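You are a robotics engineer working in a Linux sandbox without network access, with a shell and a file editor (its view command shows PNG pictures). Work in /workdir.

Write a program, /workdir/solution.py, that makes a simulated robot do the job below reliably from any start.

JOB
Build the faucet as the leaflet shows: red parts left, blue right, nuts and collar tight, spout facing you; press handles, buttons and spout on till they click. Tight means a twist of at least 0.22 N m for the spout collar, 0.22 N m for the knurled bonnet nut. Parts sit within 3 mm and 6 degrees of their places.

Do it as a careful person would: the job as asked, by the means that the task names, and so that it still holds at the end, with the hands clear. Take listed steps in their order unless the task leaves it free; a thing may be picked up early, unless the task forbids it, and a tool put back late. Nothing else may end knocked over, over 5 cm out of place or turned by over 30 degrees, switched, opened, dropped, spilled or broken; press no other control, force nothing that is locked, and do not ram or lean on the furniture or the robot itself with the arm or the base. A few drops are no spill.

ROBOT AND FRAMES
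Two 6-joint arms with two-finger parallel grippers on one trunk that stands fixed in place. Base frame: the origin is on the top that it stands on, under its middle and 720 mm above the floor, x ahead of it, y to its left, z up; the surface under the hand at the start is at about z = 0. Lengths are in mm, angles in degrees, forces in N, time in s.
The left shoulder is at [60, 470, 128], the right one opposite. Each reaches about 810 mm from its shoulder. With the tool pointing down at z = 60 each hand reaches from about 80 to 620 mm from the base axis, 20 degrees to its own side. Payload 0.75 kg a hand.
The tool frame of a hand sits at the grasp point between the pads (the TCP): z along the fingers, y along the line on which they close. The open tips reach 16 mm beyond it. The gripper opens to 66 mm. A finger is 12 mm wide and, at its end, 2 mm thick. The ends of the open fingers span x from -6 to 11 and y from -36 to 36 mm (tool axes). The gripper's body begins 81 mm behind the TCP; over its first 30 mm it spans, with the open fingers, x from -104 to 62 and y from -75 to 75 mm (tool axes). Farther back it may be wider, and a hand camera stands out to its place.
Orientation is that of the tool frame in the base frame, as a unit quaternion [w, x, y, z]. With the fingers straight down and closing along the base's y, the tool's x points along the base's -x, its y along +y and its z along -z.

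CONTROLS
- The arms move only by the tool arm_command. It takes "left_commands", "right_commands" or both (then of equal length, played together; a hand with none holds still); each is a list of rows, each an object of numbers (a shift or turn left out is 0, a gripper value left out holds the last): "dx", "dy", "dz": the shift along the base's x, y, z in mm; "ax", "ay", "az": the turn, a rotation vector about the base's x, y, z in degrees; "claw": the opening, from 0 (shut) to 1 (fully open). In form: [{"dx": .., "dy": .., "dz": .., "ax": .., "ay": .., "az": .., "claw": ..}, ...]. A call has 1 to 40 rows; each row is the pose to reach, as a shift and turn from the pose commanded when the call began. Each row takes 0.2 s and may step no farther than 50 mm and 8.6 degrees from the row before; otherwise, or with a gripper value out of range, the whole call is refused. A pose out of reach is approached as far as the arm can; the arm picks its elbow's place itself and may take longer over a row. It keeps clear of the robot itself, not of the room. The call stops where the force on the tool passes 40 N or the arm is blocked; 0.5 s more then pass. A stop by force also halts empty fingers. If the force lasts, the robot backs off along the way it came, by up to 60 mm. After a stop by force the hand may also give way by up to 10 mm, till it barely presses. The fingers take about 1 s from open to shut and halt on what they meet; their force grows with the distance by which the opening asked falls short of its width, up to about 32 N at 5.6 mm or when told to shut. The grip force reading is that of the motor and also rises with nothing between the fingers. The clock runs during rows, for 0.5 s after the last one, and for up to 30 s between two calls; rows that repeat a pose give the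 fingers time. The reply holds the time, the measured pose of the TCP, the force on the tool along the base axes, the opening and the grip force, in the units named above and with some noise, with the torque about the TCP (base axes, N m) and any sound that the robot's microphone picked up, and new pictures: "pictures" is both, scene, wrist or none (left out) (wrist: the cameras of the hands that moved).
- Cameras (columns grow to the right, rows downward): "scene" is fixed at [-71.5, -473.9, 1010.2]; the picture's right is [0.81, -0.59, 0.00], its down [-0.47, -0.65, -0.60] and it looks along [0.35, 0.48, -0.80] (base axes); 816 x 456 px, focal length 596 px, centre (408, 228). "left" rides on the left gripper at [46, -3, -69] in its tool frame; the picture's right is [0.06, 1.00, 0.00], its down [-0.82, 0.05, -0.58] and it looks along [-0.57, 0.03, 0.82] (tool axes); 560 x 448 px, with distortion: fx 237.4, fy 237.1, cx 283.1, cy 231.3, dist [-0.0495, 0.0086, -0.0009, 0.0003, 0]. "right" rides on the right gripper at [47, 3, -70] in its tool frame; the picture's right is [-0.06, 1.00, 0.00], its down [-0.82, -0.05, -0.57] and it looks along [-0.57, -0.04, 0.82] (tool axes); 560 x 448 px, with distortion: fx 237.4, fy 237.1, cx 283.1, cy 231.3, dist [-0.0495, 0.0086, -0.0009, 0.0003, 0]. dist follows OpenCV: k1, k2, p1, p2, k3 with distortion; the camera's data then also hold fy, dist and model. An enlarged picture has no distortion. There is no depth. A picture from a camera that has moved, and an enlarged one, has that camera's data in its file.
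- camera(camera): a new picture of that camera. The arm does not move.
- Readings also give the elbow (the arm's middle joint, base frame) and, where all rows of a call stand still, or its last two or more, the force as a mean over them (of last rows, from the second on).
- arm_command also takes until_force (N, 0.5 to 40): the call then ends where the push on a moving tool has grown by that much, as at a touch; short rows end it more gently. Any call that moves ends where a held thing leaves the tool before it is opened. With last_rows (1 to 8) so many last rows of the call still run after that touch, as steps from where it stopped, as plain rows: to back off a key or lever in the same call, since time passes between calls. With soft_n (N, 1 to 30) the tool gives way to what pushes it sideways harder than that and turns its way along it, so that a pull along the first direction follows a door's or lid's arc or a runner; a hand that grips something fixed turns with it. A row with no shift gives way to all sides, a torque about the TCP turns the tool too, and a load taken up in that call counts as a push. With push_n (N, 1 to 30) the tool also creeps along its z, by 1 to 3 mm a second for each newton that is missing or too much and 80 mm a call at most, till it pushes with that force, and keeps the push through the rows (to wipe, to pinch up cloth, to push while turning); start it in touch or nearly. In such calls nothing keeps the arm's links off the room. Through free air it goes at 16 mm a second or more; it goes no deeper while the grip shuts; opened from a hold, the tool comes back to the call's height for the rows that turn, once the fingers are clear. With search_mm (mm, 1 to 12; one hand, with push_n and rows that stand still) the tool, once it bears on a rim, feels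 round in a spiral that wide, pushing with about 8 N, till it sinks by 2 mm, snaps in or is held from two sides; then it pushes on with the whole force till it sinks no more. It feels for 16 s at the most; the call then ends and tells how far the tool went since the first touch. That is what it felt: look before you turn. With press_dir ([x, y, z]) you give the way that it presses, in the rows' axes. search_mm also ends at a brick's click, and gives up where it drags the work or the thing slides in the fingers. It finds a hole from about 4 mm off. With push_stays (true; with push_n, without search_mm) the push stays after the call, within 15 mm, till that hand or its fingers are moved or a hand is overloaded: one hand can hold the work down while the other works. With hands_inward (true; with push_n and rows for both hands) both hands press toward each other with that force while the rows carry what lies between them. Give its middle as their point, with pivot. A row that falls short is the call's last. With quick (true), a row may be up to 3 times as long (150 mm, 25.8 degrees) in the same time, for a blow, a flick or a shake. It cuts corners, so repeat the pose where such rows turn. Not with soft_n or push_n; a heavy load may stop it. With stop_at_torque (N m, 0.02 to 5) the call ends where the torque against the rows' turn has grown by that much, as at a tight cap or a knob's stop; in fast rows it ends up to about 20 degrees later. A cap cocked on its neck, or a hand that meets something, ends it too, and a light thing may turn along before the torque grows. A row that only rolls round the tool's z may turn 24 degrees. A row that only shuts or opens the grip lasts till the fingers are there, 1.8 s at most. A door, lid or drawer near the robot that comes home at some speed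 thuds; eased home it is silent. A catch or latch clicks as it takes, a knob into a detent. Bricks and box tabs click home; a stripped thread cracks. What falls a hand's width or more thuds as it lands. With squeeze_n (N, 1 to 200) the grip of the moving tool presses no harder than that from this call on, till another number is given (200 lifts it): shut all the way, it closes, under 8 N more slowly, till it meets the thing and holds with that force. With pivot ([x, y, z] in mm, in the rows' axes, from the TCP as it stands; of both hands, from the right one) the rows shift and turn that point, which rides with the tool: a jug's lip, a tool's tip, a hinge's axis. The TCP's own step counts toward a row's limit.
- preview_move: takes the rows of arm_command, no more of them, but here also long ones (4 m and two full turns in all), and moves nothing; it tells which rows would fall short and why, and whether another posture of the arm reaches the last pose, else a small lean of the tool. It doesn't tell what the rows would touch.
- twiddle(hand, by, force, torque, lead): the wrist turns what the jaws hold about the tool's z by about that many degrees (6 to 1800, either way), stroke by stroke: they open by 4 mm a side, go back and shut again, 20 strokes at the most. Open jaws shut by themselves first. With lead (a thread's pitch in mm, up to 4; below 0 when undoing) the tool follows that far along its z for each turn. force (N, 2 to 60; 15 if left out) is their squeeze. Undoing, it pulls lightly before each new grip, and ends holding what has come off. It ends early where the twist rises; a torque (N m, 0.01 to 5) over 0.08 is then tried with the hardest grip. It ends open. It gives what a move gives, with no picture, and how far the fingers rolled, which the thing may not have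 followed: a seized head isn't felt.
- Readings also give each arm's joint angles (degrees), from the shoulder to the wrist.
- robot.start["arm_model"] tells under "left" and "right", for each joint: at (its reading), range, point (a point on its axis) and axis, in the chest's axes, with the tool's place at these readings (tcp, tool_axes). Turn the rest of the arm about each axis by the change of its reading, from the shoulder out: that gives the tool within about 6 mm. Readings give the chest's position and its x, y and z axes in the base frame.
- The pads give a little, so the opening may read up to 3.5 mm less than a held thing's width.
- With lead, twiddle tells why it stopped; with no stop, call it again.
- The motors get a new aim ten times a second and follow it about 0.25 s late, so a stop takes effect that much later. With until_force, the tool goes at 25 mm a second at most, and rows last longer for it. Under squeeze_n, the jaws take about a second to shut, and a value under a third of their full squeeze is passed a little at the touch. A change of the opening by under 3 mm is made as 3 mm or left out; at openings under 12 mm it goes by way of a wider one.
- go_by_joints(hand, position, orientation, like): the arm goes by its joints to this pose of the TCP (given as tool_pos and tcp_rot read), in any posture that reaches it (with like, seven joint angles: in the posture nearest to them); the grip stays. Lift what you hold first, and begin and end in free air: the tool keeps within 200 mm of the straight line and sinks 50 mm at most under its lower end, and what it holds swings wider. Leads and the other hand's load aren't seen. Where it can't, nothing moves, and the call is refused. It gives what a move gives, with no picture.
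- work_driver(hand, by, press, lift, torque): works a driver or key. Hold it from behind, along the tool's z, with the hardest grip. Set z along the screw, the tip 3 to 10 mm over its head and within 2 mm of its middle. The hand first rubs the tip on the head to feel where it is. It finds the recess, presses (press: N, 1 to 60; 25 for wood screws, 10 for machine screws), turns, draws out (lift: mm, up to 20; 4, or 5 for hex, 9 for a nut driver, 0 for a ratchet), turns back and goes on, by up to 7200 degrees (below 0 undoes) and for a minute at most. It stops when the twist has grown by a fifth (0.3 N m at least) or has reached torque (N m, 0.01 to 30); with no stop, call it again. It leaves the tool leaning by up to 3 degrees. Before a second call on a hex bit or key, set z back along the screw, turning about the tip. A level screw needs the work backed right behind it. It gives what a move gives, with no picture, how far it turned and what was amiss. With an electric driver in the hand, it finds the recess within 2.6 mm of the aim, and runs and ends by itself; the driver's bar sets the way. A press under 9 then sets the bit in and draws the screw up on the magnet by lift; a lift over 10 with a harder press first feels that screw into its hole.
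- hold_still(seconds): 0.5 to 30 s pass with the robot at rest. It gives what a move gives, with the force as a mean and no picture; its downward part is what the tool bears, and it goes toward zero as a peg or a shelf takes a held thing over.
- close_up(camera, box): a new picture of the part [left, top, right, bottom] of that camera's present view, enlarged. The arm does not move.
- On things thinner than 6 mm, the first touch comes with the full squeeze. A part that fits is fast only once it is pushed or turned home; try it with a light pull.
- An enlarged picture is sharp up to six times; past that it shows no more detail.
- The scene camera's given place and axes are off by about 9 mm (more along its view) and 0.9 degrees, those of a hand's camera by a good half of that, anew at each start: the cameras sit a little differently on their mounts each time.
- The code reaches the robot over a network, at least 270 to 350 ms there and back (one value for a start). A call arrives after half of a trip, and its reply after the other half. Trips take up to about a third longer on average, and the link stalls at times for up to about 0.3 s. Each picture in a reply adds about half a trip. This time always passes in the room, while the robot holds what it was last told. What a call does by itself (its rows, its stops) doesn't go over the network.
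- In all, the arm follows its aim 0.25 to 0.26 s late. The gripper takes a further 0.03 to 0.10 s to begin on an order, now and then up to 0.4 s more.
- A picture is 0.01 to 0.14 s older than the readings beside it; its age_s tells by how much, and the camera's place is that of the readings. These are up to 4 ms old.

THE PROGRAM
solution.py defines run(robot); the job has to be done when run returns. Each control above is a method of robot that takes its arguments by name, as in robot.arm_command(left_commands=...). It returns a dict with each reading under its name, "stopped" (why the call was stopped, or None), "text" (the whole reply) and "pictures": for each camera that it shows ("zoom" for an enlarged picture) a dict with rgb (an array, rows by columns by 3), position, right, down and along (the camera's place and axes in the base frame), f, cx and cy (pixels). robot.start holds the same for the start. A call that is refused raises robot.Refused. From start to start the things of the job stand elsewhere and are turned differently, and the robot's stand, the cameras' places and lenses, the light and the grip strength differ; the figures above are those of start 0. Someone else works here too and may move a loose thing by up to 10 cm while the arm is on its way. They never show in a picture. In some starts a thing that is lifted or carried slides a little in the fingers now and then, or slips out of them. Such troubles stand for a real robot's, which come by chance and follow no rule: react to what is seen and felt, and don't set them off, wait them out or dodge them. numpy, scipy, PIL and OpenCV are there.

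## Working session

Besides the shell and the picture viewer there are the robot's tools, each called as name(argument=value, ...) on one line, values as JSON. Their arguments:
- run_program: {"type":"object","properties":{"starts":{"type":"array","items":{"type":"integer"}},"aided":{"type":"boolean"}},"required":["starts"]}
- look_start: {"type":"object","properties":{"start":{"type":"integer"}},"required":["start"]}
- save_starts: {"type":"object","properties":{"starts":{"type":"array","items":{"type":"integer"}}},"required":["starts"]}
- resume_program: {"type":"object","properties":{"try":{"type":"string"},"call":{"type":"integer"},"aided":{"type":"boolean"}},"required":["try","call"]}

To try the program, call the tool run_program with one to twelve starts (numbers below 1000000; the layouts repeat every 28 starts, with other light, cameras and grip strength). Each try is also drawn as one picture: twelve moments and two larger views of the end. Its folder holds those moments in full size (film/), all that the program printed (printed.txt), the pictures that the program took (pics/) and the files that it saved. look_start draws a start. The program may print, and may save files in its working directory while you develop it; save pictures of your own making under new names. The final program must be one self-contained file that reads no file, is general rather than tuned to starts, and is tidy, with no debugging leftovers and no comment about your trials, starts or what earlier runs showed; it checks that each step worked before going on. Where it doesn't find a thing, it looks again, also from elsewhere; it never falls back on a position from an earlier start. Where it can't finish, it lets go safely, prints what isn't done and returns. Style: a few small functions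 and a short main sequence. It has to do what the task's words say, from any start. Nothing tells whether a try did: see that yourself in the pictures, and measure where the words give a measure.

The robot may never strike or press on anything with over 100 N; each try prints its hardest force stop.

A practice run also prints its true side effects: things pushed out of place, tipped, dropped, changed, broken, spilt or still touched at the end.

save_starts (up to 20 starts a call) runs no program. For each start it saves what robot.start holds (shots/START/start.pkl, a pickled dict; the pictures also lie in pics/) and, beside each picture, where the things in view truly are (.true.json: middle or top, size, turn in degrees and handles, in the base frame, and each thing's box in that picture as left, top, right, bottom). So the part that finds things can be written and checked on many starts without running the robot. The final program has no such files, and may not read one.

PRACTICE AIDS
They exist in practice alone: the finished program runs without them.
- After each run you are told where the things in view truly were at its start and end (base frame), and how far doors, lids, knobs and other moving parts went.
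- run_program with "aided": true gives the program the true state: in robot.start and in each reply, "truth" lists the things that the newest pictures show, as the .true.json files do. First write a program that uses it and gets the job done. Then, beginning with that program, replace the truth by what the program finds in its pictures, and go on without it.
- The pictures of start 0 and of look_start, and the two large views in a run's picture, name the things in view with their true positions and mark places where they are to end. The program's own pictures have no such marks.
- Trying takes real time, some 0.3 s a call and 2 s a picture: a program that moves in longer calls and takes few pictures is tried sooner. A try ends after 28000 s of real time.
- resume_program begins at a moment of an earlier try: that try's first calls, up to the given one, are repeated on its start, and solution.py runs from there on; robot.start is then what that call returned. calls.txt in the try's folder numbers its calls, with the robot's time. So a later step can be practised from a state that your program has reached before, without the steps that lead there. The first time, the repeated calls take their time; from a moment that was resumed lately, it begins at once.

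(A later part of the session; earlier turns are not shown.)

```bash
cd /workdir; cat dev/src/g_find.py dev/src/h_plan.py
```

```text
# ---------------------------------------------------------------- finding things

PLACES = grid(range(0, 561, 40), range(-800, 701, 40), [15])


def table_pixels(view, wall):
    """The pixels that look down on the working part of the table."""
    places = view.cast(grid(range(448), range(560))[:, ::-1], 15).reshape(448, 560, 3)
    steep = norm(places - view.eye[:3, 3], axis=2) < 1.75 * view.eye[2, 3]
    return steep & (view.free > 0) & ((places > (-80, wall, 0)) & (places < (650, 770, 99))).all(2)


def colours(view):
    """Which pixels are pale, red, blue, grey or brass, judged against the wood of the table round them."""
    red, green, blue = np.log(cv2.GaussianBlur(view.rgb, (0, 0), 0.7) + 8).transpose(2, 0, 1)
    shades = np.dstack([red - blue, 0.58 * red - green + 0.42 * blue, green])
    wood = (abs(red - blue - 0.6) < 0.35) & table_pixels(view, -1000)
    shades -= np.median(shades[wood], axis=0) if wood.any() else (0.55, 0, 4.5)
    wood = (wood & (abs(shades) < (0.22, 0.06, 0.7)).all(2)).astype(np.float32)
    shades -= cv2.blur(shades * wood[..., None], (171, 171)) / (cv2.blur(wood, (171, 171))[..., None] + 0.05)
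    warm, pink, light = shades.transpose(2, 0, 1)
    return {'pale': (light > 0.3) & (warm > -0.42), 'red': (pink > 0.18) & (warm > -0.1), 'blue': warm < -1.0,
            'grey': (abs(warm + 0.6) < 0.32) & (abs(pink) < 0.1),
            'brass': ((pink < -0.08) | (light > 0.4)) & (warm > -0.3)}


def spot_slab(view):
    x, y = np.arange(150, 430, 4.0), np.arange(-560, 400, 4.0)
    pixels = view.project(grid(x, y, [SLAB_HEIGHT])).reshape(len(x), len(y), 2)
    flat = {name: sample((mask * view.free).astype(np.float32), pixels) for name, mask in colours(view).items()}
    score = cv2.blur(flat['grey'], (85, 30))
    for name, side in (('red', SIDE), ('blue', -SIDE)):
        label = cv2.dilate(cv2.blur(flat[name], (8, 3)), np.ones((5, 7)))
        score = score + np.roll(cv2.GaussianBlur(label, (0, 0), 2), (11, -side // 4), (0, 1))
    row, column = np.unravel_index(score.argmax(), score.shape)
    return pose((x[row], y[column], SLAB_HEIGHT))


def free_width(world, view):
    """How far to the right the table is seen to go on."""
    y = np.arange(world.wall, -1100, -10)
    pixels = view.project(grid(range(150, 700, 10), y, [0])).reshape(-1, len(y), 2)
    seen = sample(view.free, pixels)
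    wood = seen * sample(1 - colours(view)['grey'].astype(np.uint8), pixels)
    return y[max(np.argmin(np.r_[wood.sum(0) > np.maximum(0.6 * seen.sum(0), 12), False]) - 1, 0)]


def in_sight(eye, view):
    """Which places on the table a camera with the picture frame of a view would show well from a pose."""
    local = carry(inv(eye), PLACES)
    pixels = local[:, :2] / np.maximum(local[:, 2:], 3) * view.focus + view.centre
    roomy = cv2.erode(view.free, np.ones((41, 41)), borderValue=0)
    return (sample(roomy, pixels[None])[0] > 0) & (norm(local, axis=1) < 1.45 * eye[2, 3])


def patches(mask, frame):
    """The pixels of each patch in a mask, and whether it lies wholly within a frame."""
    count, labels = cv2.connectedComponents(cv2.dilate(mask.astype(np.uint8), np.ones((5, 5))))
    inner = cv2.erode(frame.astype(np.uint8), np.ones((7, 7)), borderValue=0) > 0
    pieces = sorted((mask & (labels == label) for label in range(1, count)), key=np.sum, reverse=True)
    return [(np.argwhere(piece)[:, ::-1], inner[piece].all()) for piece in pieces if piece.sum() > 15]


def grounded(world, eye, kind, frame):
    """A pose moved along the line of sight to where the thing would rest on something."""
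    tops = [thing.cloud() for thing in world.things if thing.kind in (PLATE, BLOCK)]
    tops = np.vstack(tops + [carry(world.slab, box((-60, -170, -1), (60, 170, 0)))])
    foot = np.r_[kind.middle(frame)[:2], carry(frame, kind.cloud)[:, 2].min()]
    options = foot + np.outer(np.arange(64) - foot[2], foot - eye) / (foot - eye)[2]
    gaps = [place[2] - tops[norm(tops[:, :2] - place[:2], axis=1) < 5.7, 2].max(initial=0) for place in options]
    return pose(options[np.argmin(8 * np.abs(gaps) + abs(options[:, 2] - foot[2]))] - foot) @ frame


def guesses(view, kind, pixels):
    """Upright poses of a thing that would suit a patch of pixels."""
    centre, sides, angle = cv2.minAreaRect(view.cast(pixels, kind.mark)[:, :2].astype(np.float32))
    length, width = np.ptp(kind.cloud[:, :2], axis=0)
    if length < 100:
        return [pose((*centre, 0))] if 0.5 * length < max(sides) < length + 30 and min(sides) > 0.3 * width else []
    return [pose((*centre, 0), (0, 0, angle + 90 * quarter)) @ pose((end * (length - sides[quarter % 2]) / 2, 0, 0))
            for quarter in range(4) for end in (1, -1)
            if 90 < sides[quarter % 2] < length + 50 and -12 < sides[1 - quarter % 2] - width < 40]


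def toppled(view, kind, upright):
    """The other poses in which a thing would show at the same place in a view."""
    pixel = view.project(carry(upright, [(0, 0, kind.mark)]))
    for lean in kind.rests[1:]:
        for bearing in range(0, 360, 60 if lean < 180 else 360):
            frame = kind.resting(upright[:3, 3], bearing, lean)
            mark = carry(frame, (0, 0, min(kind.mark + 6, kind.height / 2)))
            yield pose(view.cast(pixel, mark[2])[0] - mark) @ frame


def identify(view, tries, doubt):
    """The thing that suits a view best, or None. Some kinds are tried at given poses, and toppled there too if
    the share of their edges that is seen leaves doubt."""
    fits = [(kind, fit_resting(view, kind, guess, 7, 3)) for kind, guess in tries]
    if max(fit.share for _, fit in fits) < doubt:
        fits += [(kind, fit_resting(view, kind, frame, 7, 3)) for kind, guess in tries for frame in toppled(view, kind, guess)]
    finds = []
    for kind, fit in fits:
        trust = np.interp(fit.share, (0.6, 0.68), (0.82, 1.3)) if kind.rest(fit.pose) else 1
        if fit.share * trust > 0.36:
            finds.append((fit.score * trust, Thing(kind, fit.pose, fit.share * trust)))
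    return max(finds, key=lambda find: find[0], default=(0, None))[1]


def scan(world, arm, wanted):
    """Adds the things in a new picture to the world, and returns the places that need no other look."""
    view = arm.view(arm.picture())
    world.wall = free_width(world, view)
    table, done = table_pixels(view, world.wall + 15), in_sight(view.eye, view)
    for colour, mask in colours(view).items():
        flat, slab = ((PLATE, BLOCK), LABELS) if colour in ('red', 'blue') else ((), SLAB_CLOUD)
        hidden = view.shadow(world.fixtures(slab) + [thing.cloud() for thing in world.things if thing.kind not in flat])
        for pixels, whole in patches(mask & table & ~hidden, table):
            tries = [(kind, guess) for kind in dict.fromkeys(KIT) if kind.colour == colour
                     for guess in guesses(view, kind, pixels)]
            if any(kind in world.missing(wanted) for kind, _ in tries):
                cloud = np.vstack([carry(guess, kind.cloud) for kind, guess in tries])
                found = whole and identify(arm.zoom(cloud), tries, 0 if BLOCK in world.missing() else 0.47)
                if found:
                    found.pose = grounded(world, view.eye[:3, 3], found.kind, found.pose)
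                    world.add(found)
                else:
                    done &= cKDTree(view.cast(pixels, 15)).query(PLACES)[0] > 50
    return done & (sample(hidden.astype(np.uint8), view.project(PLACES)[None])[0] == 0)


def lookouts(world):
    """Poses of either hand high over the table, each with the places that it would show."""
    found = []
    for arm in world.arms:
        view = arm.view(arm.link.robot.start['pictures'][arm.side])
        for bearing, reach, lean, roll in grid(range(-120, 121, 20), (180, 280, 380, 460), (-20, 0, 20), range(-140, 141, 70)):
            tool = pose(arm.shoulder * (1, 1, 0), (0, 0, bearing)) @ pose((reach, 0, 290), (0, lean, 0)) @ DOWN @ about('z', roll)
            if arm.reaches(tool) and arm.sign * tool[1, 3] > -80:
                found.append((arm, tool, in_sight(tool @ arm.mount(), view)))
    return found


def search(world, wanted, near=None, looks=16):
    """Looks over the table till nothing wanted is missing, always from where most new places are seen."""
    world.ceiling = 0
    options, interest = lookouts(world), 1.0 * (world.obstacles().query(PLACES)[0] > 15)
    if near is not None:
        interest *= 0.03 + np.exp(-(norm(PLACES[:, :2] - near[:2], axis=1) / 130) ** 2)
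    for _ in range(looks):
        if not world.missing(wanted):
            break
        world.ceiling = 235 if BLOCK in world.missing() else 110
        obstacles, hands = world.obstacles(), {arm: arm.tool() for arm in world.arms}
        options.sort(key=lambda option: interest @ (option[2] & (PLACES[:, 1] > world.wall))
                     / (3 + norm(difference(option[1], hands[option[0]]) / (400, 400, 400, 150, 150, 150))))
        while clearance(obstacles, options[-1][0].body(options[-1][1], FULL_OPENING)) < 30:
            options.pop()
        arm, tool, expected = options.pop()
        travel(world, arm, tool, FULL_OPENING)
        interest = interest * np.where(scan(world, arm, wanted), 0.02, np.where(expected, 0.4, 1))
    world.ceiling = 0


def survey(world):
    """Calibrates the arms from high up and finds the tall things, then does so from near by and finds all."""
    for looks, wanted in ((HIGH_LOOKS, [BLOCK]), (LOW_LOOKS, KIT)):
        for arm in world.arms[::-1]:
            study_slab(world, arm, looks)
        fits = []
        for arm, joints, picture in world.pictures:
            view = arm.view(picture, joints=joints)
            world.wall = free_width(world, view)
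            fits.append(locate(view, leaflet_edges, pose((490, world.slab[1, 3], 0)), (35, 50, 0, 0, 0, 3)))
        world.things = [Thing(LEAFLET, max(fits, key=lambda fit: fit.count).pose)]
        search(world, wanted, world.slab[:3, 3] - (0, 280, 0) if looks is HIGH_LOOKS else None)


# ---------------------------------------------------------------- planning grips

LIFT = 28       # how high a load is over a place when it moves sideways


@dataclass(eq=False)
class Grip:
    """The poses of tool and pads in a thing's frame, and how far the hand backs off to be clear of the thing."""
    tool: np.ndarray
    pads: np.ndarray
    depth: float
    width: float
    opening: float
    cost: float


@dataclass
class Move:
    cost: float
    arm: Arm = None
    grip: Grip = None
    source: np.ndarray = None
    goal: np.ndarray = None


def backed(tool, distance):
    return tool @ pose((0, 0, -distance))


def grip_on(kind, spin, lean, height, width, aside=0, spare=25, cost=0, shift=None):
    """A grip at a height on a thing. The shift leads from the middle of the contact to the TCP."""
    pads = pose((0, aside, height), (0, 0, spin))
    tool = pads @ about('y', lean) @ DOWN @ pose(shift or (-kind.offset, 0, -8))
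    depth = 45 if kind is SPOUT and lean else max(kind.height - height, 0) + 12
    return Grip(tool, pads, depth, width, min(width + spare, FULL_OPENING), cost)


def spout_grips():
    """Grips from the side on the spout's riser that keep the hand off its bend."""
    bend = cKDTree(SPOUT.cloud)
    for lean, spin in grid((-30, -40, -52, -64), range(60, 301, 15)):
        grip = grip_on(SPOUT, spin, lean, 112, SPOUT.grip[1], cost=(lean / 20) ** 2)
        finger = FINGER + (0, grip.opening / 2, 0)
        if all(clearance(bend, carry(backed(grip.tool, back), np.vstack([finger, finger * (1, -1, 1), HAND]))) > 9
               for back in (0, 20, 45)):
            yield grip


@functools.cache
def grips(kind, upright=True):
    """The ways to hold a thing, the best first. The plate can also be taken by the web beside its middle hole."""
    if not upright:
        found = [grip_on(kind, kind.spins[0], sign * lean, *kind.waist, cost=abs(lean - 90) / 15, shift=(-4, 0, -13))
                 for sign, lean in grid((1, -1), (35, 45, 55, 66, 78, 90, 102, 114, 125, 135))]
    else:
        found = [grip_on(kind, spin, lean, *kind.grip, cost=abs(lean / 6) ** 1.5)
                 for spin, lean in grid(kind.spins, [0] if kind is SPOUT else (0, 12, -12, 24, -24, 34, -34))]
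    if kind is SPOUT:
        found += spout_grips()
    if kind is PLATE:
        found += [grip_on(kind, spin, lean, 11, 11.7, aside, 16, 3 - lean / 4)
                  for spin, lean, aside in grid((0, 180), (0, -12), (21.5, -21.5))]
    return sorted(found, key=lambda grip: grip.cost)


def awkwardness(arm, obstacles, tool, opening):
    """A cost for a pose of the hand. It is high near obstacles, near the arm's own foot, which the robot gives a
    wide berth, near poses already tried for this step, and with the wrist twisted."""
    points, joints = arm.body(tool, opening), arm.joints_for(tool)
    gaps = np.minimum(obstacles.query(points, distance_upper_bound=45)[0], points[:, 2] + 6)
    gaps[2 * len(FINGER):] -= 9
    berth = norm(points - np.r_[arm.shoulder[:2], 20], axis=1).min()
    return ((3 * np.exp(-gaps / 2) + 0.01 * np.exp(-gaps / 12)).sum() + np.exp((128 - berth) / 5)
            + sum(3 for other in arm.tried if norm(difference(tool, other)) < 20)
            + abs(joints[3]) / 100 + (joints[5] / 200) ** 2)


class Site:
    """A place where a thing is taken up or put down, with the height that it needs over that."""

    def __init__(self, obstacles, kind, frame, lift):
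        self.obstacles, self.kind, self.frame, self.lift = obstacles, kind, frame, lift

    @functools.cache
    def handiest(self, arm, grip):
        """The least cost of a grip among the turns that the thing allows, and its frame turned so."""
        best = np.inf, self.frame
        for angle in range(0, 360, self.kind.period):
            turned = self.frame @ about('z', angle)
            tool = turned @ grip.tool
            tools = tool, backed(tool, grip.depth + 25), raised(tool, self.lift)
            if abs(tool[2, 1]) < 0.12 and tool[2, 2] < -0.3 and all(map(arm.reaches, tools)):
                stretch = (55 / min(arm.joints_for(tool)[2] for tool in tools)) ** 6
                cost = stretch + sum(awkwardness(arm, self.obstacles, tool, grip.opening) for tool in tools[:2])
                best = min(best, (cost + self.hidden(arm, tools[1]), turned), key=lambda option: option[0])
        return best

    def hidden(self, arm, tool):
        """A cost for whatever lies between the camera and a toppled thing."""
        if not self.kind.rest(self.frame):
            return 0
        sight = np.linspace(self.kind.middle(self.frame), (tool @ arm.mount())[:3, 3], 40)[4:]
        return 20 * np.exp(-clearance(self.obstacles, sight) / 5)


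def best_move(world, source, goals, most=np.inf):
    """The cheapest move from a site to any of some others. One on the spot must not wind the wrist past its end."""
    best = Move(most)
    for grip, arm, goal in itertools.product(grips(source.kind, not source.kind.rest(source.frame)), world.arms, goals):
        if grip.cost < best.cost and grip.cost + source.handiest(arm, grip)[0] < best.cost:
            (first, start), (second, end) = source.handiest(arm, grip), goal.handiest(arm, grip)
            wound = abs(arm.joints_for(end @ grip.tool) - arm.joints_for(start @ grip.tool)).max()
            if wound < 170 or norm(end[:3, 3] - start[:3, 3]) > 1:
                best = min(best, Move(grip.cost + first + second, arm, grip, start, end), key=lambda move: move.cost)
    return best


def free_spots(obstacles, thing, lean):
    """Roomy sites on the table between the arms and near a thing. The spout can only be turned where it stands."""
    kind, spots, chosen = thing.kind, [], []
    if kind is SPOUT:
        return [Site(obstacles, kind, swivelled(thing.pose, angle), 0) for angle in (60, -60, 90, -90, 120, -120)]
    bearings = range(0, 360, 45) if 0 < lean < 180 else range(0, kind.period, 15)
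    for x, y, bearing in grid(range(120, 480, 20), range(-500, 501, 20), bearings):
        frame = kind.resting((x, y, 0), bearing, lean)
        room = clearance(obstacles, carry(frame, kind.cloud[::4]), 110 if kind.rest(thing.pose) else 45)
        if room > 12:
            spots.append((frame, room - np.hypot(x - 60, 470 + abs(y)) / 5, room - norm(frame[:3, 3] - thing.pose[:3, 3]) / 5))
    for merit, count in ((1, 5), (2, 7)) if not kind.rest(thing.pose) else ((1, 10), (2, 24)):
        for frame, *_ in sorted(spots, key=lambda spot: -spot[merit]):
            if len(chosen) < count and all(norm(difference(frame, other)) > 50 for other in chosen):
                chosen.append(frame)
    return [Site(obstacles, kind, frame, LIFT) for frame in chosen]


def plan(world, thing, place, lift):
    """The next move of a thing, and whether that is to its place. Else it goes to a spot where it can be gripped
    better, or where it is set down a quarter turn nearer to upright."""
    obstacles, kind = world.obstacles([thing]), thing.kind
    source, lean = Site(obstacles, kind, thing.pose, LIFT + kind.sunk), kind.rest(thing.pose)
    goals = free_spots(obstacles, thing, kind.rests[kind.rests.index(lean) - 1]) if lean else [Site(obstacles, kind, place, lift)]
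    best = direct = best_move(world, source, goals)
    detour = 1 if kind is SPOUT else 6
    for spot in free_spots(obstacles, thing, lean) if direct.cost > detour + 3 else ():
        later = detour + best_move(world, spot, goals, best.cost).cost
        move = best_move(world, source, [spot], best.cost - later)
        if move.arm:
            best, move.cost = move, move.cost + later
    if best.arm is None:
        raise Trouble(f'there is no way to move the {kind.name}')
    return best, best is direct and not lean
```

```bash
cd /workdir; cat dev/src/i_handle.py dev/src/j_build.py
```

```text
# ---------------------------------------------------------------- picking and placing

HEAVY = 4.2     # N as read, which is more than the spout weighs


def look_at(arm, thing):
    return arm.zoom(thing.cloud(), 22)


def recognise(world, arm, thing):
    """Makes sure from near by that a small part is what it seemed from afar, and rests as it seemed to."""
    kind, view = thing.kind, look_at(arm, thing)
    foot = np.r_[kind.middle(thing.pose)[:2], thing.cloud()[:, 2].min()]
    tries = [(other, thing.pose if other is kind else pose(foot)) for other in dict.fromkeys(KIT)
             if other.colour == kind.colour and other.waist]
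    found = identify(view, tries, 1)
    if not found:
        raise Lost(thing, 'is not where it was seen')
    if found.kind is not kind or abs(found.pose[:3, 2] - thing.pose[:3, 2]).max() > 0.3:
        world.forget(thing)
        world.add(found)
        raise Trouble(f'the {kind.name} is not what it seemed')


def approach(arm, thing, grip):
    """Brings the open fingers round a thing from just above it, looking at it on the way."""
    for shift in (6, 2, 2, 2):
        fit = fit_resting(look_at(arm, thing), thing.kind, thing.pose, shift)
        if fit.share < 0.24:
            raise Lost(thing, 'is not where it was seen')
        thing.pose = fit.pose
        if shift < 6 and norm((inv(thing.pose @ grip.tool) @ arm.tool())[:2, 3]) < 2:
            break
        arm.settle(*(backed(thing.pose @ grip.tool, grip.depth + more) for more in (24, 0)))
    arm.grip = grip
    arm.slide(backed(thing.pose @ grip.tool, 5), 6)
    arm.slide(thing.pose @ grip.tool, 2)
    if norm(difference(arm.tool(), thing.pose @ grip.tool)[:3]) > 6:
        raise Trouble(f'the hand does not get to the {thing.kind.name}')


def feel_load(arm):
    arm.load.pose = arm.load_pose()
    if not arm.feels(arm.grip):
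        raise Lost(arm.load, 'is not between the fingers')


def check_load(arm):
    """Makes sure that the load is still between the fingers, and measures how it has slid or swung there."""
    feel_load(arm)
    kind, view, pads = arm.load.kind, look_at(arm, arm.load), arm.grip.pads
    spread = 1.5, 0.7, 2, 0.2, 2, {15: 0, 90: 1.5, 360: 0.1}[kind.period]
    best = fit_thing(view, kind, arm.load_pose(), spread, pads)
    if best.share < 0.55:
        slips = [pose((0, 0, -slide)) for slide in (5, 10)] + [about('y', swing) for swing in (6, -6, 12, -12)]
        frames = [arm.tool() @ inv(arm.grip.tool)] + [arm.load_pose() @ pads @ slip @ inv(pads) for slip in slips]
        other = max((fit_thing(view, kind, frame, spread, pads) for frame in frames), key=lambda fit: fit.score)
        best = other if other.score > 1.2 * best.score else best
    if best.share > 0.35:
        arm.hold = inv(arm.tool()) @ best.pose


def take(world, thing, move):
    arm, grip, thing.pose = move.arm, move.grip, move.source
    arm.tried += [move.source @ grip.tool, move.goal @ grip.tool]
    travel(world, arm, backed(thing.pose @ grip.tool, grip.depth + 25), grip.opening)
    if thing.kind.waist:
        recognise(world, arm, thing)
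    approach(arm, thing, grip)
    arm.set_opening(0, squeeze_n=HARDEST)
    arm.load, arm.hold, arm.origin = thing, inv(arm.tool()) @ thing.pose, thing.pose
    arm.free_level = thing.pose[2, 3] + thing.kind.sunk + LIFT
    feel_load(arm)


def draw_out(arm):
    """Draws the spout out of its hole. It has to be upright for that, or it binds and takes the block along, which
    shows in its weight. The joints' friction cancels between a move up and one down."""
    upright, forces = pose(carry(arm.origin, (0, 0, 15)) - (0, 0, 15), (0, 0, heading(arm.origin[:, 0]))), []
    for height in (0, 22, 11):
        arm.slide(raised(upright, height) @ inv(arm.hold), 2)
        forces.append(arm.reading('force')[2])
    if np.mean(forces[1:]) < -HEAVY:
        arm.slide(upright @ inv(arm.hold), 2)
        arm.load.pose = arm.origin
        let_go(arm)
        raise Trouble('the spout binds in its hole')
    arm.slide(raised(upright, SPOUT.sunk + 5) @ inv(arm.hold), 2)


def lift(arm):
    """Raises the load till it is seen to be free of what it stood on or in."""
    for _ in range(3):
        arm.slide(raised(arm.tool(), max(arm.free_level - arm.load_pose()[2, 3], 0)), 6)
        check_load(arm)
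        if arm.load_pose()[2, 3] > arm.free_level - 14:
            break


def hover(world, arm, place):
    """Lifts the load and brings it to just over a place."""
    lift(arm)
    travel(world, arm, raised(place, LIFT) @ inv(arm.hold))
    arm.free_level = place[2, 3] + LIFT
    check_load(arm)
    arm.settle(*(raised(place, height) @ inv(arm.hold) for height in (25, 4)))
    feel_load(arm)


def press(arm, force, rows=3, **options):
    return arm.send([np.zeros(6)] * rows, push_n=force, press_dir=[0, 0, -1], **options)


def lower(arm, place):
    """Lets the load down to a place, feeling for the way in wherever it meets something."""
    def height():
        return arm.load_pose()[2, 3] - place[2, 3]

    searches = 0
    for _ in range(25):
        start = height()
        if start < 1 or arm.load.clicked or not arm.feels(arm.grip):
            return
        aim = max(start - 6, -1)
        arm.slide(raised(place, aim) @ inv(arm.hold), 2.5)
        if height() > max((start + aim) / 2, 1):
            start = height()
            press(arm, 5, 5)
            if height() > start - 1.5 and arm.feels(arm.grip):
                if searches:
                    check_load(arm)
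                if height() < 3:
                    return
                searches += 1
                if searches > 3:
                    break
                if press(arm, 8, search_mm=3 + searches)['stopped']:
                    place = pose(difference(arm.load_pose(), place)[:3] * (1, 1, 0)) @ place
    raise Trouble(f'the {arm.load.kind.name} does not go on')


def let_go(arm):
    """Eases off, opens the fingers and draws them back."""
    if arm.load and arm.feels(arm.grip):
        press(arm, 1)
    arm.set_opening(arm.grip.opening)
    start, depth, arm.load = arm.tool(), arm.grip.depth, None
    for distance in (8, depth + 5, depth + 25):
        arm.slide(backed(start, distance), 6)
    arm.grip = None


def put_aside(world, arm, spot):
    """Sets the load down on the table, or turns the spout where it stands."""
    thing = arm.load
    if thing.kind is SPOUT:
        turn = wrap(heading(spot[:, 0]) - heading(thing.pose[:, 0]))
        arm.follow([arm.joints_for(swivelled(arm.origin, angle) @ inv(arm.hold)) for angle in np.linspace(0, turn, 9)[1:]], 5)
        thing.pose = swivelled(arm.origin, turn)
    else:
        hover(world, arm, spot)
        press(arm, 2, 6)
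        thing.pose = moved(spot, difference(arm.load_pose(), spot) * (1, 1, 0, 0, 0, 1))
    let_go(arm)


def put_back(world, arm):
    """Returns the load to where it was taken. Failing that, it is lowered till it rests on something."""
    try:
        hover(world, arm, raised(arm.origin, arm.load.kind.sunk))
        lower(arm, arm.origin)
        arm.load.pose = arm.origin
    except Trouble:
        for _ in range(4):
            feel_load(arm)
            press(arm, 2, 25)
    let_go(arm)


def sight_spout(world, spout):
    """Finds which way the upright spout points, from where all of it can be seen."""
    arm = world.arms[int(spout.pose[1, 3] < 0)]
    travel(world, arm, viewpoint(world, arm, carry(spout.pose, (30, 0, 150)), 240, 25), FULL_OPENING)
    for angles in ([0], range(0, 360, 20)):
        frames = [swivelled(spout.pose, angle) for angle in angles]
        view = arm.zoom(np.vstack([carry(frame, SPOUT.cloud) for frame in frames]))
        fit = max((fit_thing(view, SPOUT, frame, (4, 4, 1.5, 0.7, 0.7, 7)) for frame in frames), key=lambda fit: fit.score)
        if fit.share > 0.45:
            spout.pose = fit.pose
            return
    raise Lost(spout, 'is not where it was seen')


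def fetch(world, thing, place, lift):
    """Gets a thing into a hand that can put it at a place, by way of other spots if need be."""
    for _ in range(7):
        if thing.kind is SPOUT:
            sight_spout(world, thing)
        move, direct = plan(world, thing, place, lift)
        take(world, thing, move)
        if direct and thing.kind is SPOUT:
            draw_out(move.arm)
        if direct:
            return move
        put_aside(world, move.arm, move.goal)
    raise Trouble(f'the {thing.kind.name} could not be brought within reach')


# ---------------------------------------------------------------- fitting the parts

TIGHT = 0.4                         # N m as read, which includes the wrist's friction
RUN_DOWN, RUN_TURN = 5.5, 1100      # how far a ring sinks along its thread, and turns for that
STROKE = 130                        # of the wrist, to either side
SHORT = {'loose': 0, 'thread': RUN_DOWN, 'snap': 3, 'lock': 3}      # how far over home a part comes to rest


@dataclass
class Seat:
    """Where a part goes. Heights are those of its foot over the slab."""
    kind: Kind
    along: float
    home: float
    entry: float            # where it first meets the work
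    joint: str = 'loose'
    turn: float = 0

    def pose(self, world):
        return world.slab @ pose((0, self.along, self.home), (0, 0, self.turn))


SEATS = [Seat(PLATE, 0, 0, 40, turn=90), Seat(COLLAR, 0, 12, 40, 'thread'),
         Seat(RED_CARTRIDGE, SIDE, 2, 27), Seat(BLUE_CARTRIDGE, -SIDE, 2, 27),
         *(Seat(NUT, along, 12.5, 68, 'thread') for along in (SIDE, -SIDE)),
         *(Seat(DOME, along, 12, 68) for along in (SIDE, -SIDE)),
         *(Seat(HANDLE, along, 46, 68, 'snap') for along in (SIDE, -SIDE)),
         Seat(RED_BUTTON, SIDE, 73, 80, 'snap'), Seat(BLUE_BUTTON, -SIDE, 73, 80, 'snap'),
         Seat(SPOUT, 0, 11, 40, 'lock', 180)]


def choose(world, seat):
    """The loose part for a seat; of a pair, one that is on it already, or else the one on that side."""
    wanted = [BLOCK if seat.kind is SPOUT else seat.kind]
    if world.missing(wanted):
        search(world, wanted, world.lost_at)
    loose = [thing for thing in world.things if thing.kind is seat.kind and not thing.fitted]
    if not loose:
        raise Trouble(f'the {seat.kind.name} was not found')
    return max(loose, key=lambda thing: (norm(difference(thing.pose, seat.pose(world))[:2]) < 25, thing.pose[1, 3] * seat.along))


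def put_on(world, arm, entry, place):
    """Lets the load down from where it meets the work to its place, and starts over if it does not go on."""
    for attempts_left in range(4 if arm.load.kind is SPOUT else 1, -1, -1):
        try:
            hover(world, arm, entry)
            return lower(arm, place)
        except Trouble:
            if not attempts_left or not arm.feels(arm.grip):
                raise


def press_home(arm):
    """Presses the load down, harder and harder, till it clicks."""
    for force in (12, 20, 28):
        if not arm.load.clicked and arm.feels(arm.grip):
            press(arm, force, 8)


def inspect(arm, thing, place, rise):
    """Looks whether a part sits at a place. It may have caught on the way there, by up to a rise."""
    view, fits = look_at(arm, thing), []
    for height, lean in [(0, 3)] + [(height, 8) for height in np.arange(4, rise + 4, 8)]:
        if not fits or fits[0].share < 0.42:
            fits.append(fit_thing(view, thing.kind, raised(place, height), (2, 2, 3, lean, lean, 0 if thing.kind.round else 4)))
    fit = max(fits, key=lambda fit: fit.score)
    if fit.share < 0.3:
        raise Lost(thing, 'is not on its seat')
    off, thing.pose = difference(fit.pose, place), fit.pose
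    if norm(off[:2]) > 4 or off[2] > 5 or norm(off[3:5]) > 6:
        raise Trouble(f'the {thing.kind.name} does not sit right')


def fit_part(world, seat):
    """Puts a part on its seat, and returns it."""
    thing, rise = choose(world, seat), seat.entry - seat.home
    move = fetch(world, thing, seat.pose(world), rise + LIFT)
    arm, place = move.arm, raised(move.goal, SHORT[seat.joint])
    put_on(world, arm, raised(move.goal, rise), place)
    if seat.joint == 'snap':
        press_home(arm)
    thing.pose = place
    let_go(arm)
    if not thing.clicked and thing.kind is not SPOUT:
        inspect(arm, thing, place, rise)
    if seat.joint == 'snap' and not thing.clicked:
        raise Trouble(f'the {thing.kind.name} did not click')
    thing.pose, thing.fitted = move.goal if thing.clicked else place, True
    return thing


def nip(arm):
    """Turns a snug ring on in small steps with the hardest grip; true once the twist is high enough."""
    arm.set_opening(0, squeeze_n=HARDEST)
    for _ in range(14):
        arm.roll(5, rest=3)
        if arm.reading('moment')[2] > TIGHT:
            return True
        if arm.joints()[5] > HIGHEST[5] - 5:
            break
    return False


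def tighten(world, thing):
    """Runs a ring down its thread, stroke by stroke, till it is tight."""
    grip, site = grips(thing.kind)[0], Site(world.obstacles([thing]), thing.kind, thing.pose, 0)
    arm = min(world.arms, key=lambda arm: site.handiest(arm, grip)[0])
    thing.pose = site.handiest(arm, grip)[1]
    travel(world, arm, backed(thing.pose @ grip.tool, grip.depth + 25), grip.opening)
    approach(arm, thing, grip)
    for _ in range(12):
        start = arm.tool(np.r_[arm.joints_for(thing.pose @ grip.tool)[:5], -STROKE])
        arm.slide(backed(arm.tool(), 24))
        arm.settle(backed(start, 24), start, 2)
        arm.set_opening(0, squeeze_n=15)
        if not arm.feels(grip):
            raise Trouble(f'the {thing.kind.name} is not on its thread')
        snug = arm.roll(2 * STROKE, stop_at_torque=0.15)['stopped']
        before, thing.turned = thing.turned, thing.turned + arm.joints()[5] + STROKE
        thing.pose = raised(thing.pose, np.ptp(np.minimum([before, thing.turned], RUN_TURN)) * -RUN_DOWN / RUN_TURN)
        if snug and thing.turned < 0.7 * RUN_TURN:
            arm.roll(-35)
        elif snug and nip(arm):
            return let_go(arm)
        arm.set_opening(grip.opening)
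    raise Trouble(f'the {thing.kind.name} does not get tight')


def lock_spout(world, spout):
    """Swivels the spout on its shank till it faces the robot, and only then presses it home, since that locks it."""
    for _ in range(4):
        if spout.clicked:
            return
        sight_spout(world, spout)
        turn = wrap(heading(-world.slab[:, 0]) - heading(spout.pose[:, 0]))
        source, goal = (Site(world.obstacles([spout]), SPOUT, swivelled(spout.pose, angle), 0) for angle in (0, turn))
        move = best_move(world, source, [goal])
        if move.arm is None:
            break
        take(world, spout, move)
        if abs(turn) > 2.5:
            put_aside(world, move.arm, move.goal)
        else:
            press_home(move.arm)
            let_go(move.arm)
    if not spout.clicked:
        raise Trouble('the spout is not pressed home facing the robot')


# ---------------------------------------------------------------- the job

def free_hands(world):
    """Puts back a loose part that a hand still holds, opens the fingers and draws them clear."""
    for arm in world.arms:
        if arm.load and not arm.feels(arm.grip):
            arm.load.pose = arm.load_pose()
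            world.forget(arm.load)
        elif arm.load and not arm.load.fitted:
            put_back(world, arm)
        if arm.grip:
            let_go(arm)


def persist(world, step, *arguments):
    """Does a step. After a mishap it frees the hands and does the step again."""
    for arm in world.arms:
        arm.tried = []
    for attempts_left in range(11, -1, -1):
        try:
            free_hands(world)
            return step(world, *arguments)
        except Trouble as trouble:
            if isinstance(trouble, Lost):
                world.forget(trouble.thing)
            if not attempts_left:
                raise
            print(f'Trying again: {trouble}.')


def finish(world):
    for arm in world.arms:
        park(world, arm)


def build(world, seat):
    thing = persist(world, fit_part, seat)
    if seat.joint == 'thread':
        persist(world, tighten, thing)
    if seat.joint == 'lock':
        persist(world, lock_spout, thing)


def run(robot):
    world, to_do = World(robot), list(SEATS)
    try:
        persist(world, survey)
        while to_do:
            build(world, to_do[0])
            to_do.pop(0)
    except Trouble as trouble:
        print(f'Giving up: {trouble}. Not done: {", ".join(seat.kind.name for seat in to_do)}.')
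    with contextlib.suppress(Trouble):
        persist(world, finish)
```

```bash
cd /workdir; cat dev/run_head.py dev/run_mech.py dev/run_find.py; echo ------; cat dev/body_full.py; echo -----; cat dev/body_drop.py; echo ----; cat dev/harness.py; echo ----; cat dev/off.py; cat dev/lg; cat dev/py; cat dev/ed.py
```

```text
import sys; sys.path.insert(0,'/workdir/dev')
import harness as H, faucet as F, numpy as np, traceback, time, stub
from harness import dbg
from faucet import *
def first(w,kind): return [t for t in w.things if t.kind is kind and not t.fitted][0]
def rel(w,T): return difference(inv(w.slab)@T,pose())
def st(arm): return f"open {arm.opening():.1f} gf {float(arm.reading('grasp_force')):.1f} F {arm.reading('force')} M {arm.reading('moment')}"
def say(r): return r['text'].split('left_tool_pos')[0].replace('\n',' | ')[:400]
def run(robot):
    R=H.attach(F,robot); t0=time.time()
    try: main(R)
    except Exception: dbg(traceback.format_exc())
    dbg('real',time.time()-t0); H.finish()
def tail(r): return {k:v for k,v in r.items() if k in('heard','fingers rolled','strokes') or 'went since' in k}
def wrapf(owner,name,after):
    old=getattr(owner,name)
    def f(*a,**k):
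        pre=after(None,*a,**k); r=old(*a,**k); after((r,pre),*a,**k); return r
    setattr(owner,name,f)
def _settle(r,s,a,b,*k):
    if r is None: return H.REC.n
    dbg('   settle',H.REC.n-r[1],difference(s.tool(),b))
def _slide(r,s,g,*a,**k):
    if r is None: return s.tool()
    dbg('      slide',difference(g,r[1])[:3],'miss',difference(s.tool(),g),'F',s.reading('force'),tail(r[0]))
def _press(r,arm,force,*a,**k):
    if r is None: return arm.tool(),H.REC.t
    dbg('   press',force,k,'%.0fs'%(H.REC.t-r[1][1]),'went',difference(arm.tool(),r[1][0]),st(arm),tail(r[0]))
def _check(r,arm):
    if r is None: return arm.hold
    dbg('   load',arm.load.kind.name,'change',difference(arm.hold,r[1]),'vs nominal',difference(arm.hold,inv(arm.grip.tool)),st(arm))
def _plan(r,w,thing,*a):
    if r is None: H.TAG[0]=thing.kind.name; return time.time()
    m,direct=r[0]; dbg('PLAN',thing.kind.name,thing.pose[:3,3],m.arm.side,direct,'cost %.1f'%m.cost,'lean %.0f'%(180-tilt(m.grip.tool)),m.goal[:3,3],'tilts %.0f>%.0f'%(tilt(thing.pose),tilt(m.goal)),'%.1fs'%(time.time()-r[1]))
wrapf(F.Arm,'settle',_settle); wrapf(F.Arm,'slide',_slide); wrapf(F,'press',_press); wrapf(F,'check_load',_check); wrapf(F,'plan',_plan)
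_run=run
from faucet import *
run=_run

def truth_of(kind,near):
    tr=H.REC._r.close_up(camera='scene',box=[0,0,816,456]).get('truth') or []; H.REC.n+=1
    c=[t for t in tr if stub.NAMES.get(t['name']) is kind]
    return min([(t['centre'],t['yaw'],t['tilt'],t['foot_top_z']) for t in c],key=lambda t:norm(np.array(t[0][:2])-near[:2]),default=None)
QUIET=[0]
def _measure(r,view,kind,frame,spread,*a):
    if r is None: return
    f=r[0]
    if QUIET[0]: H.FITS.append((kind.name[-4:]+'%d'%kind.rest(frame),f.share,f.score))
    else: dbg('    measure v',len(H.VIEWS)-1,kind.name,np.array(spread),'share %.2f'%f.share,f.count,'moved',difference(f.pose,frame))
    if hasattr(view,'index'): H.VIEWS[view.index].setdefault('fits',[]).append((kind.name,frame,f.pose,f.share,f.count))
def _inspect(r,arm,thing,*a):
    if r is None: return
    if AIDED: dbg('  INSPECT',thing.kind.name,thing.pose[:3,3],'truth',truth_of(thing.kind,thing.pose[:3,3]))
def _link(r,s,control,**k):
    if r is not None and control=='twiddle':
        a=k['hand']; dbg('   twiddle',k['by'],tail(r[0]),r[0][a+'_tool_pos'],r[0][a+'_joint angles'][-1])
def _take(r,w,thing,move):
    if r is not None: dbg('  TOOK',thing.kind.name,st(move.arm),move.arm.joints().round())
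def _lower(r,arm,place,*a):
    d=difference(arm.load_pose(),place); dbg('  LOWER','from' if r is None else 'to',d,arm.joints().round() if r is None else '')
AIDED=True
wrapf(F,'fit_thing',_measure); wrapf(F,'inspect',_inspect); wrapf(F.Link,'__call__',_link); wrapf(F,'take',_take); wrapf(F,'lower',_lower)
def _roll(r,s,angle,*a,**k):
    if r is None: return s.tool()
    dbg('     roll %.0f'%angle,'went',difference(s.tool(),r[1])[:3],'z %.1f tilt %.1f'%(s.tool()[2,3],180-tilt(s.tool())),'j6 %.0f'%s.joints()[5],st(s),tail(r[0]))
wrapf(F.Arm,'roll',_roll)
F.print=lambda *a: (dbg('PRINT',*a),print(*a))
def _ident(r,view,tries,doubt):
    if r is None: H.FITS.clear(); QUIET[0]=1; return len(H.VIEWS),time.time()
    QUIET[0]=0; H.VIEWS[-1].update(tries=[(k.name,g) for k,g in tries],tag='id '+tries[0][0].colour); best={}
    for n,sh,sc in H.FITS: best[n]=max(best.get(n,(0,0)),(sc,sh))
    t=r[0]; dbg('  IDENT v',len(H.VIEWS)-1,tries[0][0].colour,tries[0][1][:2,3],'->',t and (t.kind.name,t.kind.rest(t.pose),t.pose[:3,3].round()),' '.join(f'{n}:{sh:.2f}/{sc:.0f}' for n,(sc,sh) in best.items()),'%.1fs'%(time.time()-r[1][1]))
def _scan(r,w,arm,*a):
    if r is None: H.TAG[0]='scan'; return
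    dbg('SCAN',arm.side,arm.tool()[:3,3],arm.joints(),'sees',r[0].sum(),'wall',w.wall,'missing',[k.name for k in w.missing()])
H.FITS=[]
wrapf(F,'identify',_ident); wrapf(F,'scan',_scan)
def score(R,w):
    T=stub.things_from(stub.all_truth(R)); out=[]
    for t in w.things:
        c=[o for o in T if o.kind is t.kind]
        if not c: out.append(t.kind.name+' ?'); continue
        o=min(c,key=lambda o:norm(o.pose[:2,3]-t.pose[:2,3])); d=difference(t.pose,o.pose)
        out.append(f"{t.kind.name} {norm(d[:2]):.0f},z{d[2]:.0f}"+('' if t.kind.round and t.kind is not LEAFLET else f",a{wrap(d[5],t.kind.period if t.kind is not LEAFLET else 360):.0f}"))
    dbg('SCORE','; '.join(out),'MISSING',[k.name for k in w.missing()],'wall',w.wall,'slab',w.slab[:2,3],'views',len(H.VIEWS))
def _slab(r,w,arm,p):
    if r is None: H.TAG[0]='slab'; return
    dbg('slab',arm.side,r[0],w.slab is not None and w.slab[:2,3],arm.joints())
wrapf(F,'sight_slab',_slab)
------
AIDED=False
def _draw(r,arm):
    if r is None: dbg('  DRAW')
wrapf(F,'draw_out',_draw)
def main(R):
    w=World(R); todo=list(SEATS)
    try:
        persist(w,survey); H.snapshot(w,'surveyed'); dbg('SURVEY',[(t.kind.name,t.pose[:3,3].round().tolist()) for t in w.things],w.missing())
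        for i,seat in enumerate(SEATS):
            build(w,seat); H.snapshot(w,str(i))
    except Trouble as t: F.print('GIVING UP',t)
    persist(w,finish)
-----
import os
AIDED=True
START=int(os.getcwd().split('start')[-1]) if 'start' in os.getcwd() else 0
rng=np.random.default_rng(START); DROP=[None]
def _draw(r,arm):
    if r is None: dbg('  DRAW')
wrapf(F,'draw_out',_draw)
_follow=F.Arm.follow
def follow(s,route,pace,opening=None):
    if s.load and DROP[0] is not None and pace==28:
        f,DROP[0]=DROP[0],None
        pts=np.vstack([np.linspace(a,b,40) for a,b in zip([s.joints(),*route],route)])
        d=np.r_[0,np.cumsum(norm(np.diff([forward(j)[:3,3] for j in pts],axis=0),axis=1))]; k=min(int(np.searchsorted(d,f*d[-1])),119)
        _follow(s,list(route[:k//40])+[pts[k]],pace)
        at=s.load_pose()[:3,3]; s.set_opening(66); s.send([np.zeros(6)]*5); s.set_opening(0)
        dbg('DROPPED',s.load.kind.name,'f %.2f'%f,at,'truth',truth_of(s.load.kind,at))
        raise Trouble('dropped on purpose')
    return _follow(s,route,pace,opening)
F.Arm.follow=follow
def main(R):
    w=World(R); SEATS[-1].turn+=(0,14,-9)[START%3]
    try:
        persist(w,survey); H.snapshot(w,'surveyed')
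        for i,seat in enumerate(SEATS):
            DROP[0]=rng.random()**1.5 if seat.kind is not SPOUT and rng.random()<P_DROP else None
            build(w,seat); H.snapshot(w,str(i)); dbg('DONE',seat.kind.name)
    except Trouble as t: F.print('GIVING UP',t)
    persist(w,finish)
P_DROP=0.45
----
"""Logging harness (development only)."""
import sys, pickle, time, builtins, traceback, copy, os
import numpy as np
np.set_printoptions(precision=2,suppress=True,linewidth=190)
OUT=None
class Rec:
    def __init__(s,robot,n0=0):
        s._r=robot; s.n=n0; s.start=robot.start; s.Refused=robot.Refused; s.log=[]; s.truth={}; s.t=0; s.lastpic=None
    def __getattr__(s,name):
        f=getattr(s._r,name)
        def g(**kw):
            s.n+=1; r=f(**kw); s.t=r.get('time',s.t)
            s.log.append((s.n,name,kw,{k:v for k,v in r.items() if k!='pictures'}))
            if r.get('stopped'): dbg('  STOP',name,r['stopped'])
            return r
        return g
VERBOSE=[0]; REC=None; VIEWS=[]; TAG=['']
def dbg(*a): print(f'[{REC.n if REC else 0} {REC.t if REC else 0:.0f}s]',*a,file=OUT)
def attach(F,robot,n0=0):
    global REC,OUT
    OUT=open('dbg.txt','a',buffering=1)
    REC=Rec(robot,n0)
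    old=F.Arm.view
    def view(s,picture,masked=True,joints=None):
        v=old(s,picture,masked,joints)
        if masked and joints is None:
            import cv2
            os.makedirs('v',exist_ok=True); i=len(VIEWS)
            meta=dict(i=i,n=REC.n,tag=TAG[0],side=s.side,joints=s.joints(),tool=s.tool(),error=s.error.copy(),opening=s.opening(),eye=v.eye,truth=REC.log[-1][3].get('truth'),pic={k:x for k,x in picture.items() if k!='rgb'})
            cv2.imwrite(f'v/{i}.png',picture['rgb'][...,::-1]); VIEWS.append(meta); v.index=i
        return v
    F.Arm.view=view
    oldfit=F.Fit.__init__
    def fit(s,view,model,guess,*a,**k):
        oldfit(s,view,model,guess,*a,**k)
        if VERBOSE[0]: dbg('   fit v',getattr(view,'index','-'),getattr(model,'__name__',''),'share %.2f'%s.share,s.count,'at',s.pose[:3,3],'moved',F.difference(s.pose,guess))
    F.Fit.__init__=fit
    return REC
class P(pickle.Pickler):
    def persistent_id(s,o):
        import faucet as F
        if isinstance(o,F.Kind): return ('kind',o.name)
        if isinstance(o,F.Link): return ('link','')
def load(path,link=None):
    import faucet as F
    class U(pickle.Unpickler):
        def persistent_load(s,p): return link if p[0]=='link' else [k for k in vars(F).values() if isinstance(k,F.Kind) and k.name==p[1]][0]
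    return U(open(path,'rb')).load()
def snapshot(world,name,extra=None):
    P(open(f'state_{name}.pkl','wb')).dump((REC.n,world,extra)); dbg('SNAP',name)
def restore(run,name,robot):
    import faucet as F, glob
    n,world,extra=load(glob.glob('/workdir/runs/%03d_start%s'%(int(str(run).split(':')[0]),(str(run)+':*').split(':')[1]))[0]+f'/state_{name}.pkl',F.Link(robot)); REC.n=n
    for a in world.arms: a.slack=getattr(a,"slack",np.zeros(6)); a.load=getattr(a,"load",None)
    return world,extra
def finish():
    pickle.dump(REC.log,open('log.pkl','wb')); pickle.dump(VIEWS,open('views.pkl','wb'))
----
"""offline helpers"""
import sys,pickle,time; sys.path.insert(0,'/workdir/dev')
import numpy as np, cv2, build
build_src=build.source(); open('/workdir/dev/faucet.py','w').write(build_src)
import faucet as F
from faucet import *
from mont import mont
np.set_printoptions(precision=2,suppress=True,linewidth=190)
import glob
def rundir(n):
    a,_,b=str(n).partition(':'); return glob.glob(f'/workdir/runs/{int(a):03d}_start{b or "*"}')[0]
def metas(n): return pickle.load(open(rundir(n)+'/views.pkl','rb'))
def logs(n): return pickle.load(open(rundir(n)+'/log.pkl','rb'))
def state(n,name):
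    import harness
    return harness.load(rundir(n)+f'/state_{name}.pkl')[1]
def getview(n,m,arm=None):
    p=dict(m['pic']); p['rgb']=cv2.imread(f"{rundir(n)}/v/{m['i']}.png")[...,::-1]
    tool=arm.tool(m['joints']) if arm else m['tool']
    v=View(p,tool@arm.mount() if arm else m['eye']); v.tool=tool
    for s in(1,-1): v.cover(carry(tool,(FINGER_OUTLINE+(0,m['opening']/2,0))*(1,s,1)))
    if 'dist' in p: v.free[-20:]=0
    return v
def draw(v,model,T,im=None,reach=3):
    im=v.rgb.astype(np.uint8).copy() if im is None else im; rows,px,n=v.trace(model,T); off,ok,seen=find_edges(v,rows,px,n,reach)
    for u,k,o,g,s in zip(px,n,off,ok,seen):
        c=(0,255,0) if g and abs(o)<1 else (255,255,0) if g else (255,0,255) if s else (90,90,255)
        if abs(u).max()<2000: cv2.line(im,tuple(int(x) for x in np.round(u*16)),tuple(int(x) for x in np.round((u+2.5*k)*16)),c,1,cv2.LINE_AA,4)
    return im
#!/bin/bash
# lg RUNDIRGLOB 'from pattern' 'regex' [n]
grep -A3000 -m1 -E "$2" /workdir/runs/$1/dbg.txt | grep -v IDENT | grep -E "$3" | sed -E 's/ M \[[^]]*\]//; s/ [0-9]+s\]/]/; s/ +/ /g; s/the (right|left) tool went since the first touch/w/; s/ \{\}//g' | cut -c1-190 | head -${4:-60}
#!/bin/bash
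PYTHONPATH=/workdir/dev:$PYTHONPATH exec python3 "$@"
def sub(f,a,b):
    import glob
    p=glob.glob('/workdir/dev/src/'+f+'*.py')[0]; s=open(p).read(); assert s.count(a)==1,(f,a,s.count(a)); open(p,'w').write(s.replace(a,b))
```

```bash
cd /workdir; cp dev/body_full.py /tmp/body.py; dev/mk; cp -r dev/src dev/src_v7
```

```text
(no output)
```

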